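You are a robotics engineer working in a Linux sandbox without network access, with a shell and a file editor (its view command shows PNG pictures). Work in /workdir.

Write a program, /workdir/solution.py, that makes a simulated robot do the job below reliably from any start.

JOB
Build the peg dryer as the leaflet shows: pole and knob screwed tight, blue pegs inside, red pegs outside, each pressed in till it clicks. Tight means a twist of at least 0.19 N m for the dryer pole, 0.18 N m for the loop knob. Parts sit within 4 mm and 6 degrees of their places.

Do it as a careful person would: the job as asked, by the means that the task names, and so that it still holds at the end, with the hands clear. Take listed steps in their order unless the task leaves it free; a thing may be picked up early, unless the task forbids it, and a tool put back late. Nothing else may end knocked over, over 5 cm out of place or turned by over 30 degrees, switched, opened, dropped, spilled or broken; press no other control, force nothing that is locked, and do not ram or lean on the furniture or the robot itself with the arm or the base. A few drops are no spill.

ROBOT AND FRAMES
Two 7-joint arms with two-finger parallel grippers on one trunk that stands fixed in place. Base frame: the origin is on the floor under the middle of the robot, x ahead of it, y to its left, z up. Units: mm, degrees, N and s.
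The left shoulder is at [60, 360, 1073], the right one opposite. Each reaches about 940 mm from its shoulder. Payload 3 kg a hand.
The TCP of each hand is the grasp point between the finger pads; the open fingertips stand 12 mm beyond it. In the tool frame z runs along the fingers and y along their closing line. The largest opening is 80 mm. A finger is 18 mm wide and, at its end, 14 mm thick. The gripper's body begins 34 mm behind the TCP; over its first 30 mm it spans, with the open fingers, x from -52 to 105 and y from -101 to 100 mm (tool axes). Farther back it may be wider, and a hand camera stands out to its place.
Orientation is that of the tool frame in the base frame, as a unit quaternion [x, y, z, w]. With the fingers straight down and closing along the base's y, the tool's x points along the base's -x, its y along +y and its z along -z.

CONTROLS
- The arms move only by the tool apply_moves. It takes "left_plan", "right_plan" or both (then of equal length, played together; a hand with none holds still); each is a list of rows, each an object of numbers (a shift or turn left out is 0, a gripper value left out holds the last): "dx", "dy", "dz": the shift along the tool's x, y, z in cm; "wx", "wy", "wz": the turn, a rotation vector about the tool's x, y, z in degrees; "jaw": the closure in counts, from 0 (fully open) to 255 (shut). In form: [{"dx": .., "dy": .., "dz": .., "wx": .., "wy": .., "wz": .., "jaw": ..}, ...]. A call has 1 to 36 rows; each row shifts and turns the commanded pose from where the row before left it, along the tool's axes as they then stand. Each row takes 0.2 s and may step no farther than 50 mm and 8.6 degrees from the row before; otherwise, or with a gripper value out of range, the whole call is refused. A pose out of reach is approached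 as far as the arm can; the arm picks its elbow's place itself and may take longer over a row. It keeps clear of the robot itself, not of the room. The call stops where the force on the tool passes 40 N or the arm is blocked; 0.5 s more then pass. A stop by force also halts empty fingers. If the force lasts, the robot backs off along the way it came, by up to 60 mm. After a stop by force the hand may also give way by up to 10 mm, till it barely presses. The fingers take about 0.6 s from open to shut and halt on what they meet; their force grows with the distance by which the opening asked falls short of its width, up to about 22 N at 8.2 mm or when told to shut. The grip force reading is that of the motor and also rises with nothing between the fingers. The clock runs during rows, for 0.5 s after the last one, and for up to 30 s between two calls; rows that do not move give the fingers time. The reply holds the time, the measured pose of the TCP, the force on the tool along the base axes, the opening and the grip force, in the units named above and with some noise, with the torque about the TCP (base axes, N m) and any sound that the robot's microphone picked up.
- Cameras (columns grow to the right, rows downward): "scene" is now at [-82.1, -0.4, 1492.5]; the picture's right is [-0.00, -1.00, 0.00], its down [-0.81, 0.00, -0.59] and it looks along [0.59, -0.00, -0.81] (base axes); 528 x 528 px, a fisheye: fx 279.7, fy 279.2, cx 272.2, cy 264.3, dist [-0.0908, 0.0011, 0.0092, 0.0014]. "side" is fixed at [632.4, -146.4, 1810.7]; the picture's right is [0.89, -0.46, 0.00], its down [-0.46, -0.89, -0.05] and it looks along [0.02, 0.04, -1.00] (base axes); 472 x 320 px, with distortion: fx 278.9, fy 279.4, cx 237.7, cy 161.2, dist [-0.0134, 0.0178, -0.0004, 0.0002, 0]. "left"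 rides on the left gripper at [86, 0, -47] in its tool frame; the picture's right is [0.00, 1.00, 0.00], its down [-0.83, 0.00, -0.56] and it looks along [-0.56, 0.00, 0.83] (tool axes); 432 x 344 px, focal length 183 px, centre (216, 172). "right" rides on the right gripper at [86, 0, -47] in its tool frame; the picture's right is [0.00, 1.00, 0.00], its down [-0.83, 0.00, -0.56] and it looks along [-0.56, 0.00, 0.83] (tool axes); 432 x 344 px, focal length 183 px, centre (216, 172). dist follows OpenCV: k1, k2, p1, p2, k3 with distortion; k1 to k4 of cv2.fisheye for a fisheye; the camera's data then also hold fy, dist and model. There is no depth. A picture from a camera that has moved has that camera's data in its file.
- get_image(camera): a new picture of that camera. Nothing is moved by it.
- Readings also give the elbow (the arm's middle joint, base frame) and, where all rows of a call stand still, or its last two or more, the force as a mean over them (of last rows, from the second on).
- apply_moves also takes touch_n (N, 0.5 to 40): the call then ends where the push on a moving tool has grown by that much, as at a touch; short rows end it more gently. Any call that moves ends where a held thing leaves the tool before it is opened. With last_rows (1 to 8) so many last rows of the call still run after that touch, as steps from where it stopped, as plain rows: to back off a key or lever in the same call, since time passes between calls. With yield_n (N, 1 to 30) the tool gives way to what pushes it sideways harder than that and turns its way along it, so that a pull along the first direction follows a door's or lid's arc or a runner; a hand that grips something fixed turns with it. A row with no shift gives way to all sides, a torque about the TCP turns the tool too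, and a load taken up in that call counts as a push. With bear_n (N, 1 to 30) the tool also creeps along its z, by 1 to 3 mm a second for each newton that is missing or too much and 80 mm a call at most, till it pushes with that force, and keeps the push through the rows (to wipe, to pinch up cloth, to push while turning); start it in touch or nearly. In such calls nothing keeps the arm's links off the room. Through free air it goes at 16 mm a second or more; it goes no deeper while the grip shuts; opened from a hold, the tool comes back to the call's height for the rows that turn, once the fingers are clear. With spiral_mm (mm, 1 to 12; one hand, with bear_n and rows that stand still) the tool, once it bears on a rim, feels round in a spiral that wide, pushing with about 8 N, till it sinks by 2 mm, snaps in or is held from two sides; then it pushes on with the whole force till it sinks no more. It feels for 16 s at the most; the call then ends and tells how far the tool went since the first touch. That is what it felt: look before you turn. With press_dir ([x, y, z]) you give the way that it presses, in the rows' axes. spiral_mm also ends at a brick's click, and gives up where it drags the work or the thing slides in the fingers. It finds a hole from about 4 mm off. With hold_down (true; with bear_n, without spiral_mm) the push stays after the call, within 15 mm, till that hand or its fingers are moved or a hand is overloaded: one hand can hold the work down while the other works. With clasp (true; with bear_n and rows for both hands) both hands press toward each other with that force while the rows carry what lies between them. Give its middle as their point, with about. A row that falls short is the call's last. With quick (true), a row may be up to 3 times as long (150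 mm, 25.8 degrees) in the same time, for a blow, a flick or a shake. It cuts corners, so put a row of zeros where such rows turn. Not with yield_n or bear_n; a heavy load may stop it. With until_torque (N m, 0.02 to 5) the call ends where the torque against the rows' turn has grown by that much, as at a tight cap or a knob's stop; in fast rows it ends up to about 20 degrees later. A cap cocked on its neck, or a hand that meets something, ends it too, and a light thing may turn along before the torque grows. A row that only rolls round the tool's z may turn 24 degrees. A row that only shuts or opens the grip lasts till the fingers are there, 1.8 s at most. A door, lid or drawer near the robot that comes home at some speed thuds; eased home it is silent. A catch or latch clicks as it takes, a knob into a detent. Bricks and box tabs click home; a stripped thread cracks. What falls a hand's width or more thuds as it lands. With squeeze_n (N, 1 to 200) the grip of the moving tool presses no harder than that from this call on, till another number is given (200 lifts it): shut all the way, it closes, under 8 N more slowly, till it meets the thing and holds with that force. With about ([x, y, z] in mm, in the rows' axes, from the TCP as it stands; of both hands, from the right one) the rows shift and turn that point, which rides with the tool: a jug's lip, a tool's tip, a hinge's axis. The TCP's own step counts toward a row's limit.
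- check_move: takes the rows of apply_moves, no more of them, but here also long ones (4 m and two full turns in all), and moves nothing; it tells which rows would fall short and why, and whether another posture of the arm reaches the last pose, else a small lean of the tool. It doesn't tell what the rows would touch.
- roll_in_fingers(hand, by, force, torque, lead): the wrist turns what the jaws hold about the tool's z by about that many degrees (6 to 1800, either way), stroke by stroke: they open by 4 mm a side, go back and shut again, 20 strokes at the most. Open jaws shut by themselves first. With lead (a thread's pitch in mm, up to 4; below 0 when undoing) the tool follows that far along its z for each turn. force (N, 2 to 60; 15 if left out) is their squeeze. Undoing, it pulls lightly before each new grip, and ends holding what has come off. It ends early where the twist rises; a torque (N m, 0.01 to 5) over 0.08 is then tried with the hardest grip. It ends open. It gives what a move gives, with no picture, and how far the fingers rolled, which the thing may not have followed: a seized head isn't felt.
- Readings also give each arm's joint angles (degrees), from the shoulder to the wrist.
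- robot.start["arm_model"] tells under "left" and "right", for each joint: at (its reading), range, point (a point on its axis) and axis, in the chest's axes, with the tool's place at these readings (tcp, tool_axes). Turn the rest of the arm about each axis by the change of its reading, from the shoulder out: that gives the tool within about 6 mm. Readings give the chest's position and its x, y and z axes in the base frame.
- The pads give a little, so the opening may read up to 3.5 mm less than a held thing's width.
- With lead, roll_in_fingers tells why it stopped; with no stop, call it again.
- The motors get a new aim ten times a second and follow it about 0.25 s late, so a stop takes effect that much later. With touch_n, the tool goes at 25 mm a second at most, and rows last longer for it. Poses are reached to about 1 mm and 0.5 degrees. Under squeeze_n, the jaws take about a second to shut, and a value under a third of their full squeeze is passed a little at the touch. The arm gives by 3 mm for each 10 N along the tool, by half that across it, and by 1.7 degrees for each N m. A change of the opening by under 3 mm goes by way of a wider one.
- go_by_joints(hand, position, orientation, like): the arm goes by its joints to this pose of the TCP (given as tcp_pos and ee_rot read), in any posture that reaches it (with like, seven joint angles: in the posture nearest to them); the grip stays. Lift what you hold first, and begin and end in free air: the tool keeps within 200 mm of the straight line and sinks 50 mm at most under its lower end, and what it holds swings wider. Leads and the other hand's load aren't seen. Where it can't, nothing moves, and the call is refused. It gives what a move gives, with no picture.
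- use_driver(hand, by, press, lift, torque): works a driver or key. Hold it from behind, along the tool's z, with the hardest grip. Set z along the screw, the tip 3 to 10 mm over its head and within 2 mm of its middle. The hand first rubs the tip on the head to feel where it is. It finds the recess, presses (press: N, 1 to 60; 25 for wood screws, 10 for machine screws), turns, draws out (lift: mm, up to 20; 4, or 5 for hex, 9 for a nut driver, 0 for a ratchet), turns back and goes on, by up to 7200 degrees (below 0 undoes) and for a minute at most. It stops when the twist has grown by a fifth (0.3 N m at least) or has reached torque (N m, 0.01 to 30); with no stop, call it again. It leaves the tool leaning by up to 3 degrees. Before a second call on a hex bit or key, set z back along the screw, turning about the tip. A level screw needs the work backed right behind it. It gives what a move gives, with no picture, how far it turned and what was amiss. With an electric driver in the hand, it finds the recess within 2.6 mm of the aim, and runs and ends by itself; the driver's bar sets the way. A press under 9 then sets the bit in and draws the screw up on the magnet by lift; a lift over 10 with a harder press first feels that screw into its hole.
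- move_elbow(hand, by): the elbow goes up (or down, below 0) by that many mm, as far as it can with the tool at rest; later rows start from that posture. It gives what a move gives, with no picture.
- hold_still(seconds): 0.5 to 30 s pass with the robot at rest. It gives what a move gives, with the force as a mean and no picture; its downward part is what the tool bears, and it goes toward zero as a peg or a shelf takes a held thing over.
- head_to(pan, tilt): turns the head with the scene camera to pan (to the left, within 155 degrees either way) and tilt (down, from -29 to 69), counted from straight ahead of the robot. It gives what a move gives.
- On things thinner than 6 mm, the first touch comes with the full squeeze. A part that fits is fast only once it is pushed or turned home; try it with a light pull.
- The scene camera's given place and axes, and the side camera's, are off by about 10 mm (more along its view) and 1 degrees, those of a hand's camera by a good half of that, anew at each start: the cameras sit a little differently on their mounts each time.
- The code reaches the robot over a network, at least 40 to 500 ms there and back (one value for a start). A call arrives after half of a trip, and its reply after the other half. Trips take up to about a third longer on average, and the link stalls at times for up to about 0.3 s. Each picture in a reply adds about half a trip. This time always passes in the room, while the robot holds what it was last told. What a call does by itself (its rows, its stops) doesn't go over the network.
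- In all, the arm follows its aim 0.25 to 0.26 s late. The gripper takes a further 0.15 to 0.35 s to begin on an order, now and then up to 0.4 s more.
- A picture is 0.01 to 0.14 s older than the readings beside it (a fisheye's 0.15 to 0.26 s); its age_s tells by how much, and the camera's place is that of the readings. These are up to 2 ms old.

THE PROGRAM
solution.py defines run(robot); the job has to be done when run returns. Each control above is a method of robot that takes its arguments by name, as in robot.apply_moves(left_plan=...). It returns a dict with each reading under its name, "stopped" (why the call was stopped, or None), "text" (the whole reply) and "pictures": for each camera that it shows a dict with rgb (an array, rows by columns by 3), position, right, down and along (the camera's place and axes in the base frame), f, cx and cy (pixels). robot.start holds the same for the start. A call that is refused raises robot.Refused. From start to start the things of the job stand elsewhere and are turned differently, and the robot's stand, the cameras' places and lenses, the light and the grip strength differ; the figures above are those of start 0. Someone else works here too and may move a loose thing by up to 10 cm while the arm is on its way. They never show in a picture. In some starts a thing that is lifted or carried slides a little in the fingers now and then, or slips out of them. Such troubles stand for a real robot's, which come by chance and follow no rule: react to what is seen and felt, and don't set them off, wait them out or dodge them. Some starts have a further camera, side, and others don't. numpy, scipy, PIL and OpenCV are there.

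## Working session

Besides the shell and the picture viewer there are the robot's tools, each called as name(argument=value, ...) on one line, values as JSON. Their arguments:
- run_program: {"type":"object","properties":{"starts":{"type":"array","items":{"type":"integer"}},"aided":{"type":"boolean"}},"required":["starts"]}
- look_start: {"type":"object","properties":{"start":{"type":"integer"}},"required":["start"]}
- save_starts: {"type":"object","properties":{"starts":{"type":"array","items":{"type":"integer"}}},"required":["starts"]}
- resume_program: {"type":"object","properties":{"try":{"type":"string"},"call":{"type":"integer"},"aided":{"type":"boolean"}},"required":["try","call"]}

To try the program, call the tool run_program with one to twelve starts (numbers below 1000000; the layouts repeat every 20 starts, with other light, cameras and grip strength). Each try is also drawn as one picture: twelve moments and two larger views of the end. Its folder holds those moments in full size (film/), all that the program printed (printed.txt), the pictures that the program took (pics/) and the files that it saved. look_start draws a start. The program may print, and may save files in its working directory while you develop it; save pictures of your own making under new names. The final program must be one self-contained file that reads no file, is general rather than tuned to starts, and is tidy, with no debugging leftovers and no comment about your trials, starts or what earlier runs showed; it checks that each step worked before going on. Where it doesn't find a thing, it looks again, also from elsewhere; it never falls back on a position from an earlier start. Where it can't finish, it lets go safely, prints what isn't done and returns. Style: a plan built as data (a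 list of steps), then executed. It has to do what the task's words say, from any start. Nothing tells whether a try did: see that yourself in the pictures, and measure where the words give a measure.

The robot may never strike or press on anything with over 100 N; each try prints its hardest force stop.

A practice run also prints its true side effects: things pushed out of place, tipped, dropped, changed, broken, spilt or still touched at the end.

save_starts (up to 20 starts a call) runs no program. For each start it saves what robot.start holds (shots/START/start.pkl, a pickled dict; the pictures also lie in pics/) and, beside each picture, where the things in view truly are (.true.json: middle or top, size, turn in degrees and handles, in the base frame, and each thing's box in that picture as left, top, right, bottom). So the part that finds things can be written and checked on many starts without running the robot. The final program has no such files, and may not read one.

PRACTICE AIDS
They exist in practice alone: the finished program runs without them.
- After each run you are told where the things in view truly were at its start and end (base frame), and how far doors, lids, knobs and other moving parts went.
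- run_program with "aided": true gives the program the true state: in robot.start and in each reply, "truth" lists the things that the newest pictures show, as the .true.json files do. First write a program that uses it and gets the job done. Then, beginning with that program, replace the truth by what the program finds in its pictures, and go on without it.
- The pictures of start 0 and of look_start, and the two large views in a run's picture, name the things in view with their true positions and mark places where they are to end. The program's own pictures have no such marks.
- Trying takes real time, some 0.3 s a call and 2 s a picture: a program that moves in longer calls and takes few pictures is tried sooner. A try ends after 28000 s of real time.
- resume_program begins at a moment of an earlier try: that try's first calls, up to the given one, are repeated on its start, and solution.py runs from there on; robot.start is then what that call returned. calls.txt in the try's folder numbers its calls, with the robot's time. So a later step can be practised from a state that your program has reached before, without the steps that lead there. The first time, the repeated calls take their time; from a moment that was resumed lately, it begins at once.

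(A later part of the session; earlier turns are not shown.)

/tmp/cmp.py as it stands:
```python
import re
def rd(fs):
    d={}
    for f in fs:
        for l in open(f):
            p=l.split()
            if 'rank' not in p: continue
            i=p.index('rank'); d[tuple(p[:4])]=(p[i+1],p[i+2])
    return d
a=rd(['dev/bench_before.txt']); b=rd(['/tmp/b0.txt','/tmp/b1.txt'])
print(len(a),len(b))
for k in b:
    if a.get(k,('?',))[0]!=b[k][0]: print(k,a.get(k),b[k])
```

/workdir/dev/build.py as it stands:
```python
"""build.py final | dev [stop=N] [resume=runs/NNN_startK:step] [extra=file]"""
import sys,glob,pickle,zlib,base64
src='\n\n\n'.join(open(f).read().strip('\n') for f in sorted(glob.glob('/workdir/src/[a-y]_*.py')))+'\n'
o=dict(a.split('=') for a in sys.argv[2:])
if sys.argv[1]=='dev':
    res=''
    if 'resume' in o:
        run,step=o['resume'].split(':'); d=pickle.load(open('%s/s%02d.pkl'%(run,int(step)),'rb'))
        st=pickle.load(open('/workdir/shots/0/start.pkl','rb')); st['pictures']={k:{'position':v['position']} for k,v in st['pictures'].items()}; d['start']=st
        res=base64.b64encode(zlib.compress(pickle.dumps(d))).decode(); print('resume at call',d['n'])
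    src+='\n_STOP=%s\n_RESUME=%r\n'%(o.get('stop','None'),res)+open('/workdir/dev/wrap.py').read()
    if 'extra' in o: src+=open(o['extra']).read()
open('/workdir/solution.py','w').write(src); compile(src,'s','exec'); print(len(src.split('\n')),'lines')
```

```bash
cd /workdir; cat src/c_hand.py
```

```text
# ----------------------------------------------------------------------------------------
# Arms

ROW_KEYS = ("dx", "dy", "dz", "wx", "wy", "wz")
STRETCH = 713
WRIST_TURN = 156
SHUT = 0.5

# Where the left hand waits while the right one works; mirrored for the right.
PARKING = np.array([470, 400])


class Hand:
    """One arm with its gripper and camera.  aim is the commanded pose and pose the measured one.
    load is the part in the fingers, grasp the way it was taken, and hold its pose in the tool frame."""

    def __init__(self, robot, side):
        self.robot, self.side, self.sign = robot, side, 1 if side == "left" else -1
        self.shoulder = np.array(robot.start["chest position"]) + [60, 360 * self.sign, 0]
        self.load = self.grasp = self.hold = self.gripped = None
        self.read(robot.start)
        self.aim, self.mount = self.pose, np.eye(4)
        self.offset = place_of(self.pose @ CAMERA) - robot.start["pictures"][side]["position"]

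    def read(self, reply):
        self.pose = shift(*reply[self.side + "_tcp_pos"])
        self.pose[:3, :3] = Rotation.from_quat(reply[self.side + "_ee_rot"]).as_matrix()
        self.force, self.elbow = (np.array(reply[self.side + key]) for key in ("_ft_force", "_elbow"))
        self.width, self.text = reply[self.side + "_width"], reply["text"]
        if self.load:
            self.load.pose = self.pose @ self.hold

    def look(self):
        picture = self.robot.get_image(camera=self.side)["pictures"][self.side]
        self.offset += 0.15 * np.clip(place_of(self.pose @ CAMERA) - picture["position"] - self.offset, -0.5, 0.5)
        nominal = shift(*(picture["position"] + self.offset))
        axes = np.array([picture[key] for key in ("right", "down", "along")]).T
        nominal[:3, :3] = Rotation.from_matrix(axes).as_matrix()
        return View(self, picture, nominal)

    def holds(self, width):
        """Whether the shut fingers are as far apart as a thing of that width would keep them."""
        return max(SHUT, width - 4.5) < self.width < width + 3

    def heard_click(self):
        return "snap" in self.text or "click" in self.text

    def bearing(self, point):
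        return np.degrees(np.arctan2(point[1] - self.shoulder[1], point[0] - self.shoulder[0]))

    def split(self, pose):
        """The tool's lean as a rotation vector, its yaw, and that yaw as counted from the wrist's middle."""
        upright = pose @ turn(y=180)
        middle = self.bearing(place_of(pose) - 207 * pose[:3, 2]) - 45 * self.sign
        twist = wrap(yaw_of(upright) - middle)
        return rotvec(upright @ turn(z=-middle - twist)), middle + twist, twist

    def yaw(self, pose):
        return self.split(pose)[1]

    def twist(self, pose):
        return self.split(pose)[2]

    def wrist(self, pose):
        axis = pose[:3, 2]
        flange = place_of(pose) - 207 * axis
        back = self.shoulder - flange
        back -= axis * (back @ axis)
        return flange + 88 * back / norm(back)

    def slack(self, pose):
        """What the arm has to spare at the pose: mm of stretch or towards the parked hand, or degrees of a joint."""
        forearm = self.wrist(pose) - self.shoulder
        apart = min(norm(pose[:2, 3] - back * pose[:2, 2] - PARKING * [1, -self.sign]) for back in (0, 207))
        return min(STRETCH - norm(forearm), norm(forearm) - 300, apart - 230, WRIST_TURN - abs(self.twist(pose)),
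                   angle_between(forearm, pose[:3, 2]) - 35)

    def between(self, start, end, pace=np.inf, count=None):
        """Poses on the straight way to the end, at most pace mm and a row's turn apart."""
        (lean, yaw, _), (last_lean, last_yaw, _) = self.split(start), self.split(end)
        way = place_of(end) - place_of(start)
        count = count or int(max(norm(way) / pace, (abs(last_yaw - yaw) + norm(last_lean - lean)) / 8.2)) + 1
        return [shift(*(place_of(start) + part * way)) @ turn(*(lean + part * (last_lean - lean)))
                @ down(yaw + part * (last_yaw - yaw)) for part in np.arange(1, count + 1) / count]

    def raise_elbow(self):
        """Brings the elbow back over the line from shoulder to wrist, if it has wandered aside."""
        aside = np.cross([0, 0, 1], self.wrist(self.pose) - self.shoulder)
        if abs((self.elbow - self.shoulder) @ aside) > 70 * norm(aside):
            with contextlib.suppress(self.robot.Refused):
                self.read(self.robot.move_elbow(hand=self.side, by=150))

    def path(self):
        return Path(self)

    def play(self, rows, poses, **options):
        """Sends the rows, which lead through the poses.  Returns whether a touch or a torque ended them early."""
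        reply = self.robot.apply_moves(**{self.side + "_plan": rows}, **options)
        self.read(reply)
        stopped, miss = reply["stopped"] or "", inv(poses[-1]) @ self.pose
        if "row's line" in stopped:
            number = re.search(r"in row (\d+)", self.text)
            self.aim = self.reached(poses[:int(number.group(1)) + 1] if number else poses)
        elif stopped or "out of reach" in self.text:
            self.aim = self.pose
        else:
            share = 0.25 * (norm(self.force) < 2.5)
            self.aim = poses[-1] @ shift(*(share * place_of(miss))) @ turn(*(share * rotvec(miss)))
        if "left the tool" in stopped:
            self.load = None
            raise Trouble("the part slipped out of the fingers")
        if stopped and "asked" not in stopped:
            raise Trouble(stopped)
        if "out of reach" in self.text and norm(place_of(miss)) > 4 and not stopped:
            raise Trouble("a pose was out of reach")
        return bool(stopped)

    def reached(self, poses):
        """The pose on the line of the last move through the poses that is nearest to the tool."""
        end = place_of(poses[-1])
        ways = [end - place_of(pose) for pose in reversed(poses)]
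        way = next((way / norm(way) for way in ways if norm(way) > 0.01), np.zeros(3))
        return shift(*(way * ((place_of(self.pose) - end) @ way))) @ poses[-1]


class Path:
    """The rows of one hand's motion, put together move by move."""

    def __init__(self, hand):
        self.hand, self.poses, self.rows = hand, [hand.aim], []

    def add(self, pose):
        step = inv(self.poses[-1]) @ pose
        self.rows.append(dict(zip(ROW_KEYS, np.round(np.r_[place_of(step) / 10, rotvec(step)], 5).tolist())))
        self.poses.append(pose)
        return self

    def to(self, *goals, pace=40, width=None):
        """Straight moves through the goals, pace mm a row; the fingers go to the width meanwhile."""
        first = len(self.rows)
        for goal in goals:
            for pose in self.hand.between(self.poses[-1], goal, pace):
                self.add(pose)
        if width is not None:
            self.rows[first]["jaw"] = int(round(255 * (1 - width / 80)))
        return self

    def up(self, height, pace):
        return self.to(shift(z=height) @ self.poses[-1], pace=pace)

    def back(self, length, pace):
        return self.to(self.poses[-1] @ shift(z=-length), pace=pace)

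    def jaw(self, width):
        return self.to(self.poses[-1], width=width)

    def rest(self, count):
        return self.to(*self.poses[-1:] * count)

    def roll(self, angle, pitch=0.0):
        """Turns about the tool's axis, clockwise from above, and follows a thread of that pitch."""
        count = int(abs(angle) / 20) + 1
        for _ in range(count):
            self.add(self.poses[-1] @ turn(z=angle / count) @ shift(z=pitch * angle / 360 / count))
        return self

    def swing(self, axis, angle, step, pitch=0.0):
        """Turns clockwise about an upright line through the point axis, step degrees a row."""
        count = int(abs(angle) / step) + 1
        motion = about(shift(*axis), turn(z=-angle / count) @ shift(z=-pitch * angle / 360 / count))
        for _ in range(count):
            self.add(motion @ self.poses[-1])
        return self

    def run(self, **options):
        """Returns whether a touch or a torque, as asked for in the options, ended the motion early."""
        return any(self.hand.play(self.rows[first:first + 36], self.poses[first:first + 37], **options)
                   for first in range(0, len(self.rows), 36))


def cheapest(options, extra, tolerance=0):
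    """The least total cost, within the tolerance, and the thing that has it.  Options are pairs of a cost
    and a thing; extra tells what a thing costs besides, and is asked only while that can matter."""
    least, best = np.inf, None
    for cost, thing in sorted(options, key=lambda option: option[0]):
        if cost + tolerance >= least:
            break
        cost += extra(thing)
        if cost < least:
            least, best = cost, thing
    return least, best


class Clutter:
    """What a hand has to keep off: the bodies and the table.  Gaps are told up to 30 mm."""

    def __init__(self, hand, bodies, table):
        self.hand, self.bodies, self.table, self.costs = hand, bodies, table, {}
        points = np.vstack([np.zeros((1, 3))] + [body.points for body in bodies])
        self.points = points[np.unique(np.round(points / 4), axis=0, return_index=True)[1]]

    def side_gap(self, body, lowest):
        """The gap between the body and those edges that are higher than lowest."""
        near = self.points[self.points[:, 2] > lowest]
        near = near[norm(near - body.middle, axis=1) < body.shape.radius + 30]
        return body.distance(near).min(initial=30)

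    def face_gap(self, body):
        """The gap between the body's edges and the faces round it."""
        points = body.points
        gaps = [other.distance(points).min() for other in body.near(self.bodies, 16)]
        return min(30, points[:, 2].min() - self.table, *gaps)

    def arm_gap(self, pose):
        """The gap round palm, wrist and forearm.  The wrist's housing bulges towards the robot's middle."""
        hand, palm = self.hand, palm_at(pose)
        wrist, lowest = hand.wrist(pose), palm.points[:, 2].min()
        along = hand.shoulder - wrist
        axes = np.array([axis / norm(axis) for axis in (along, hand.sign * np.cross(along, pose[:3, 2]))])
        floor = wrist[2] + min(0, 75 * axes[1, 2]) - 58
        high = self.points[self.points[:, 2] > floor - 30] - wrist
        housing = norm(high - np.clip(high @ axes.T, [-30, 0], [250, 75]) @ axes, axis=1).min(initial=88) - 58
        return min(housing, self.side_gap(palm, lowest - 30), min(floor, lowest) - self.table)

    def gap(self, pose, width):
        """The gap round the whole hand and its load."""
        hand = self.hand
        riders = [fingers_at(pose, width)] + ([hand.load.copy(pose @ hand.hold)] if hand.load else [])
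        return min([self.arm_gap(pose)] + [min(self.face_gap(body), self.side_gap(body, body.points[:, 2].min() - 30))
                                           for body in riders])

    def cost(self, poses, width, margin=1.5):
        """How awkward the poses are to work at; infinite if one is out of reach or too close to something."""
        worst = 0
        for pose in poses:
            key = (np.round(pose, 2) + 0.0).tobytes(), width, margin
            if key not in self.costs:
                self.costs[key] = self.pose_cost(pose, width, margin)
            worst = max(worst, self.costs[key])
            if worst == np.inf:
                break
        return worst

    def pose_cost(self, pose, width, margin):
        slack = self.hand.slack(pose)
        if slack < margin:
            return np.inf
        fingers = fingers_at(pose, width)
        wide, side = self.arm_gap(pose), self.side_gap(fingers, fingers.points[:, 2].min() + 3)
        if wide < 1.5 + margin or side < margin or self.face_gap(fingers) < margin - 3:
            return np.inf
        return 0.5 * max(0, 20 - slack) + 2 * max(0, 15 - wide) + 2 * max(0, 6 - side)


class Route:
    """The search for a hand's way to a goal that stays within reach and clear of everything.
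    Where an end is close to something, the gap has to widen with the distance from that end."""

    def __init__(self, clutter, goal, width):
        self.clutter, self.hand, self.width, self.legs = clutter, clutter.hand, width, {}
        self.ends = self.hand.aim, goal
        self.gaps = [(place_of(pose), clutter.gap(pose, width)) for pose in self.ends]
        self.least_slack = min(0, self.hand.slack(self.hand.aim)) - 2

    def is_free(self, pose, margin):
        needed = min([margin] + [min(gap, gap / 2) - 1 + norm(place_of(pose) - end) / 6 for end, gap in self.gaps])
        return self.hand.slack(pose) > self.least_slack and self.clutter.gap(pose, self.width) > needed

    def is_clear(self, start, end, margin):
        key = start.tobytes(), end.tobytes(), margin
        if key not in self.legs:
            poses = self.hand.between(start, end, margin)
            self.legs[key] = all(self.is_free(pose, margin) for first in (3, 1, 2, 0) for pose in poses[first::4])
        return self.legs[key]

    def exits(self, pose):
        backs = [[pose], [pose, pose @ shift(z=-80)]] if lean_of(pose) > 20 else [[pose]]
        return [way + [shift(z=rise) @ way[-1]] * (rise > 0) for way in backs for rise in (10, *range(0, 300, 30))
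                if way[-1][2, 3] + rise < max(self.clutter.table + 380, pose[2, 3] + 1)]

    def plain(self, margin):
        """The shortest free way that goes back along the fingers, up, across and in again; or None.
        It swerves towards the shoulder only if it must, since that takes a load near the table's edge."""
        home, ways = (self.hand.shoulder - place_of(self.ends[1])) * [1, 1, 0], []
        for out, into, pull in itertools.product(*map(self.exits, self.ends), (0, 45, 90, 180)):
            swerve = shift(*(pull * home / norm(home))) @ self.hand.between(out[-1], into[-1], count=2)[0]
            way = out + [swerve] * (pull > 0) + into[::-1]
            length = sum(norm(place_of(b) - place_of(a)) for a, b in zip(way, way[1:]))
            ways.append((length + pull * (10 if self.hand.load else 0), way))
        for _, way in sorted(ways, key=lambda option: option[0]):
            legs = list(zip(way, way[1:]))
            if all(self.is_clear(*leg, margin) for leg in legs[:1] + legs[:0:-1]):
                return way[1:]
        return None

    def grow(self, tree, target, margin):
        """Goes towards the target from the tree's nearest tip, as far as that is free.  A tree is a list of
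        ways from its root.  Returns the new way, and whether it ends at the target."""
        way = min(tree, key=lambda way: separation(way[-1], target))
        poses = self.hand.between(way[-1], target, margin)
        free = list(itertools.takewhile(lambda pose: self.is_free(pose, margin), poses))
        arrived = len(free) == len(poses)
        if arrived or len(free) > 1:
            way = way + [target if arrived else free[len(free) * 2 // 3]]
            tree.append(way)
        return way, arrived

    def winding(self, margin):
        """A free way of any shape, from trees that grow at both ends until they meet; or None."""
        trees, random = [[[end]] for end in self.ends], np.random.default_rng(0)
        for count in range(1200):
            leap = random.normal([-20, 0, 50, 0, 0, 0], [80, 80, 80, 20, 20, 40]) * random.random() * 1.5
            tree, other = trees[count % 2], trees[1 - count % 2]
            tip = tree[random.integers(len(tree))][-1]
            out, _ = self.grow(tree, shift(*leap[:3]) @ about(shift(*place_of(tip)), turn(*leap[3:])) @ tip, margin)
            into, met = self.grow(other, out[-1], margin) if out[-1] is tree[-1][-1] else (None, False)
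            if met:
                way = out + into[-2::-1]
                return self.shortened(way if tree is trees[0] else way[::-1], margin)
        return None

    def shortened(self, way, margin):
        if len(way) == 1:
            return []
        last = next(index for index in range(len(way) - 1, 0, -1)
                    if index == 1 or self.is_clear(way[0], way[index], 2 * margin))
        return [way[last]] + self.shortened(way[last:], margin)
```

```bash
cd /workdir; python3 /tmp/cmp.py; kill -- -$(cat /tmp/bash_jobs.1000/cca253d0917c/pid); sleep 1; head -5 dev/dry.py dev/resurvey.py dev/drop.py; (timeout 550 python3 dev/resurvey.py 031_start114 > /tmp/rs.txt 2>&1 &) ; timeout 550 python3 dev/dry.py 3 5 6 2>&1 | tail -30; cat /tmp/rs.txt
```

```text
267 113
('026_start29', '188', 'arm', 'close') ('None', '0.00') ('21', '0.50')
('026_start30', '162', 'arm', 'close') ('0', '0.46') ('1', '0.46')
('024_start19', '255', 'arm', 'wide') ('0', '0.97') ('1', '0.97')
==> dev/dry.py <==
"""kinematic dry run with perfect perception"""
exec(open('/workdir/dev/off.py').read())
import json,copy
_st=pickle.load(open('/workdir/shots/0/start.pkl','rb'))
def layout(n):

==> dev/resurvey.py <==
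"""replays the surveys of recorded runs"""
exec(open('/workdir/dev/rep.py').read().split("if __name__")[0])
_fit=fit
def fit(*a,**k):
    global SUP; SUP=_fit(*a,**k); return SUP

==> dev/drop.py <==
"""recoverability of dropped parts: drop.py kind count [seed] [v]"""
exec(open('/workdir/dev/dry.py').read())
word,count=sys.argv[1],int(sys.argv[2]); seed0=int(sys.argv[3]) if len(sys.argv)>3 else 0
steps_=[(i,s) for i,s in enumerate(PLAN) if s.action is Job.install and word in SEATS[s.details['name']].kind]
snap={}
layout 3 True set-downs 1 clock 922 cpu 13
layout 5 True set-downs 1 clock 922 cpu 13
layout 6 True set-downs 1 clock 921 cpu 12
031_start114
    hub ['0.97'] next ['0.36@632,228']
    disc ['0.99'] next []
    arm ['0.87', '0.84', '0.83', '0.78'] next ['0.57@930,86']
    knob ['0.68'] next ['0.68@624,316']
   left 8 13s missing {'knob': 1} hub 0.95 disc 0.83 arm 0.96 arm 0.97 arm 0.93 arm 0.93 knob 0.64
    foot ['1.00'] next []
    dish ['1.00'] next []
    blue peg ['1.00', '1.00', '1.00', '0.97'] next ['0.26@595,-334']
    red peg ['1.00', '1.00', '1.00', '0.99'] next ['0.21@595,-231']
    pole ['0.79'] next ['0.53@933,-430']
   right 8 8s missing {} foot 0.81 dish 0.77 blue 0.87 blue 0.89 blue 0.86 blue 0.86 red  0.82 red  0.85 red  0.84 red  0.87 pole 0.79
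   [('rack', [656.0, -301.0, 780.0]), ('rails', [797.0, 242.0, 759.0]), ('stand', [843.0, -408.0, 761.0])]
```

```bash
cd /workdir; cat dev/resurvey.py; cat src/b_vision.py | sed -n 215,330p
```

```text
"""replays the surveys of recorded runs"""
exec(open('/workdir/dev/rep.py').read().split("if __name__")[0])
_fit=fit
def fit(*a,**k):
    global SUP; SUP=_fit(*a,**k); return SUP
_search=search
def search(v,kind,*a):
    r=_search(v,kind,*a); n=KINDS[kind].count; d=[]
    for s,b in r:
        if not overlaps(b,[x for _,x in d]): d.append((s,b))
    print('   ',kind,['%.2f'%s for s,b in d[:n]],'next',['%.2f@%d,%d'%(s,*b.middle[:2]) for s,b in d[n:n+1]]); return r
for run in sys.argv[1:]:
    L=looks(run); r=Fake(); j=Job(r); print(run)
    for i in (1,2):
        a=pickle.load(open('%s/s%02d.pkl'%(rd(run),i),'rb'))['n']
        try: b=pickle.load(open('%s/s%02d.pkl'%(rd(run),i+1),'rb'))['n']
        except FileNotFoundError: break
        ns=[n for n in L if a<n<=b]; h=j.hand=j.hands[PLAN[i].hand]; vs=[]
        for n in ns:
            v=load(run,n)[1]; v.hand=h; vs.append(v)
        j.outlooks=lambda: iter([vs[:2]]); j.look_round=lambda *a: vs[-6:]; t=time.time()
        try: j.survey(**PLAN[i].details)
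        except Trouble as e: print('TROUBLE',e)
        print('  ',h.side,len(ns),'%.0fs'%(time.time()-t),'missing',{k:j.missing(k) for k in PLAN[i].details['kinds'] if j.missing(k)},' '.join('%s %.2f'%(b.kind[:4],s) for b,s in SUP.items()))
    print('  ',[(b.kind,np.round(b.middle).tolist()) for b in j.fixtures])
    axis = np.cross([0, 0, 1], ray / norm(ray))
    frame = view.pose @ turn(*np.degrees(axis * np.arcsin(norm(axis)) / (norm(axis) + 1e-9)))
    frame[:3, 3] = point
    return frame


def fit_mount(views, bodies, others):
    """Finds how the camera sits on its hand, from pictures of bodies that stand on one table.
    Returns by how much that table is higher than was thought, and the bodies that the pictures don't bear out."""
    sightings, rows = [], grid(steps(20, 2), steps(20, 2), steps(16, 8))
    for view, body in itertools.product(views, bodies):
        if view.shows(body, others) > 0.6 * max(v.shows(body, others) for v in views):
            home = body.pose
            Freedom([body], sight_frame(view, body.middle), [10] * 6).scan([view], others, rows, 2)
            if fit([view], [body], [Freedom([body], body.pose, [3, 3, 3, 0, 0, 3])], others)[body] > 0.55:
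                sightings.append(view.sight(body, others, 1.5))
            body.pose = home
    sightings = [seen for seen in sightings if seen]
    if len({seen.view for seen in sightings}) < 4:
        raise Trouble("too few good pictures to adjust the camera")
    table = Freedom(bodies, np.eye(4), [0, 0, 20, 0, 0, 0])
    freedoms = [Freedom([], None, [8, 8, 8, 1, 1, 1]), table]
    freedoms += [Freedom([b], b.pose, [20, 20, 0.2, 0, 0, 10 * (b.shape.period > 0)]) for b in bodies]
    for scale in (10, 3, 1):
        adjust(sightings, freedoms, scale)
    support = fit(views, bodies, freedoms, others, (2, 1.5, 1.25))
    usual = np.median(list(support.values()))
    if usual < 0.55:
        raise Trouble("the pictures don't agree on how the camera sits")
    return table.used[2], [body for body in bodies if support[body] < 0.7 * usual]


def best_views(views, body, others):
    """The views that show most of the body, and how much of it the best one shows."""
    shares = np.array([view.shows(body, others) for view in views])
    return [view for view, share in zip(views, shares) if share >= 0.7 * shares.max()], shares.max()


def best_distinct(guesses, others):
    """The best of the guesses, each a score and a body, without those that repeat a better one or
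    stand where another part does."""
    kept, outlines = [], []
    for guess in sorted(guesses, key=lambda guess: -guess[0]):
        outline = guess[1].points[::10]
        if all(np.abs(outline - other).max() > 6 for other in outlines) and not overlaps(guess[1], others):
            kept.append(guess)
            outlines.append(outline)
        if len(kept) == 80:
            break
    return kept


def search(views, kind, rests, spots, others):
    """Bodies of a kind that the pictures show near the spots, with their scores, best first.
    A rest is a pose in which such a body may lie at the origin, and the turn after which that repeats."""
    shape, guesses = SHAPES[kind], []
    views = [view.without([other for other in others if other.kind == kind]) for view in views]
    patch = grid(steps(40, 5), steps(40, 5))[:, :3]
    for view, (rest, period), spot in itertools.product(views, rests, spots):
        pixels = view.project(patch + spot + [0, 0, moved(rest, shape.middle[None])[0, 2]])
        tint = view.sample(view.colours[shape.colour], pixels[None])[0][view.inside(pixels)]
        if len(tint) > 30 and np.ptp(tint) > 0.9:
            rows = grid(steps(TILE / 2, 5), steps(TILE / 2, 5), wz=steps(18 * (period > 0), 9))
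            moves, quarters = about(shift(*spot), motions(rows)), (rows[:, :2] > 0) @ [1, 2]
            for yaw in np.arange(0, max(period, 1), 45):
                body = Body(kind, shift(*spot) @ turn(z=yaw) @ rest)
                scores = view.scores(body, others, moves, 4)
                for best in (np.argmax(scores - 2 * (quarters != quarter)) for quarter in range(4)):
                    if scores[best] > 0.35:
                        guess = body.copy(moves[best] @ body.pose)
                        guesses.append((scores[best] * min(1, view.shows(guess, others) / 0.6), guess, period))
    found = []
    for _, body, period in best_distinct(guesses, others):
        (showing, share), frame = best_views(views, body, others), shift(*body.middle)
        rows = grid(steps(6, 1.5), steps(6, 1.5), wz=steps(6 * (period > 0), 2))
        Freedom([body], frame, [10] * 6).scan(showing, others, rows, 2)
        rows = grid(steps(3, 1), steps(3, 1))
        score = np.mean([Freedom([body.copy()], frame, [10] * 6).scan([view], others, rows, 1.5) for view in showing])
        found.append((score * min(1, share / 0.6), body))
    return best_distinct(found, others)


def polish(views, guess, others, level):
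    """Measures a body that was roughly found: as lying level, or else at any height and tilt.
    Returns how well the pictures bear it out (up to 1), and the body."""
    body = guess.copy()
    if not level:
        rivals, depths = [guess.copy() for _ in views], grid(z=steps(50, 2))
        scores = [Freedom([rival], sight_frame(view, guess.middle), [200] * 6).scan(views, others, depths, 3)
                  for view, rival in zip(views, rivals)]
        body = rivals[int(np.argmax(scores))]
        for size in (6, 6, 3, 3, 1.5):
            Freedom([body], shift(*body.middle), [20] * 6).scan(views, others, SCATTER * size, max(1.5, size / 2))
    views, share = best_views(views, body, others)
    freedom = Freedom([body], shift(*body.middle), [3, 3, 0.3, 0.3, 0.3, 3] if level else [3] * 6)
    support = fit(views, [body], [freedom], others)[body]
    scores = [freedom.scan(views, others, grid(), 1, by_colour) for by_colour in (True, False)]
    return np.mean([support, *scores]) * min(1, share / 0.5), body


def overlaps(body, others):
    """Whether the body would stand where one of the other parts does."""
    return any(min(a.distance(moved(b.pose, b.shape.core)).min() for a, b in ((body, other), (other, body))) < -1
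               for other in body.near(others) if other.shape.colour)
```

```bash
cd /workdir; python3 dev/build.py final; awk 'length>120' solution.py | wc -l; cp -r src src_v9; cp solution.py dev/final_v9.py; python3 -m pyflakes solution.py 2>&1 | head
```

```text
2028 lines
0
python3.13: No module named pyflakes
```

run_program(starts=[114])

```text
start 114: the program ran to its end; ended at 848 s after 346 calls; force stops 0; side effects: none; picture: runs/034_start114/film.png
truly, at the start (base frame, mm): weighted foot middle [766.0, -34.0, 767.0], turned -89.0 degrees; drip dish middle [830.0, -258.0, 758.0], turned -89.0 degrees; square hub middle [634.0, 129.0, 760.0], turned -89.0 degrees; lock disc middle [632.0, 224.0, 753.0], turned -89.0 degrees; dryer arm middle [719.0, 245.0, 766.0], turned -89.0 degrees; dryer arm middle [771.0, 246.0, 766.0], turned -89.0 degrees; dryer arm middle [823.0, 247.0, 766.0], turned -89.0 degrees; dryer arm middle [875.0, 248.0, 766.0], turned -89.0 degrees; dryer pole middle [843.0, -408.0, 855.0], turned -89.0 degrees; loop knob middle [631.0, 314.0, 770.0], turned -89.0 degrees; fork peg middle [634.0, -369.0, 790.0], turned -89.0 degrees; fork peg middle [679.0, -368.0, 790.0], turned -89.0 degrees; fork peg middle [633.0, -279.0, 790.0], turned -89.0 degrees; fork peg middle [677.0, -233.0, 790.0], turned -89.0 degrees; fork peg middle [634.0, -324.0, 790.0], turned -89.0 degrees; fork peg middle [679.0, -323.0, 790.0], turned -89.0 degrees
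truly, at the end (base frame, mm): weighted foot middle [659.0, -34.0, 767.0], turned -97.0 degrees; drip dish middle [658.0, -33.0, 772.0], turned -96.0 degrees; square hub middle [658.0, -34.0, 922.0], turned -118.0 degrees; lock disc middle [659.0, -33.0, 949.0], turned -95.0 degrees; dryer arm middle [723.0, -68.0, 931.0], turned -28.0 degrees; dryer arm middle [595.0, 2.0, 931.0], turned 151.0 degrees; dryer arm middle [694.0, 31.0, 930.0], turned 61.0 degrees; dryer arm middle [624.0, -98.0, 931.0], turned -119.0 degrees; dryer pole middle [659.0, -34.0, 870.0], turned -30.0 degrees; loop knob middle [659.0, -34.0, 975.0], turned -32.0 degrees; fork peg middle [624.0, -98.0, 924.0], turned -118.0 degrees; fork peg middle [602.0, -139.0, 924.0], turned -88.0 degrees; fork peg middle [595.0, 2.0, 924.0], turned -88.0 degrees; fork peg middle [764.0, -90.0, 924.0], turned -87.0 degrees; fork peg middle [694.0, 31.0, 924.0], turned -118.0 degrees; fork peg middle [716.0, 71.0, 924.0], turned -118.0 degrees
done: move the hands aside
done: find the parts on the left
done: find the parts on the right
done: look for parts that are still missing
done: stand the foot within reach
done: lay the dish on the foot
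done: start the pole on its thread
done: screw the pole down
done: tighten the pole
done: measure the pole
done: put the hub on
done: put arm 1 in
done: put arm 2 in
done: put arm 3 in
done: put arm 4 in
done: lay the disc on
done: start the knob on its thread
done: screw the knob down
done: tighten the knob
done: measure the arms
done: press in the blue peg on arm 1
done: press in the blue peg on arm 2
done: press in the blue peg on arm 3
done: press in the blue peg on arm 4
done: press in the red peg on arm 1
done: press in the red peg on arm 2
done: press in the red peg on arm 3
done: press in the red peg on arm 4
done: take the hands away
```

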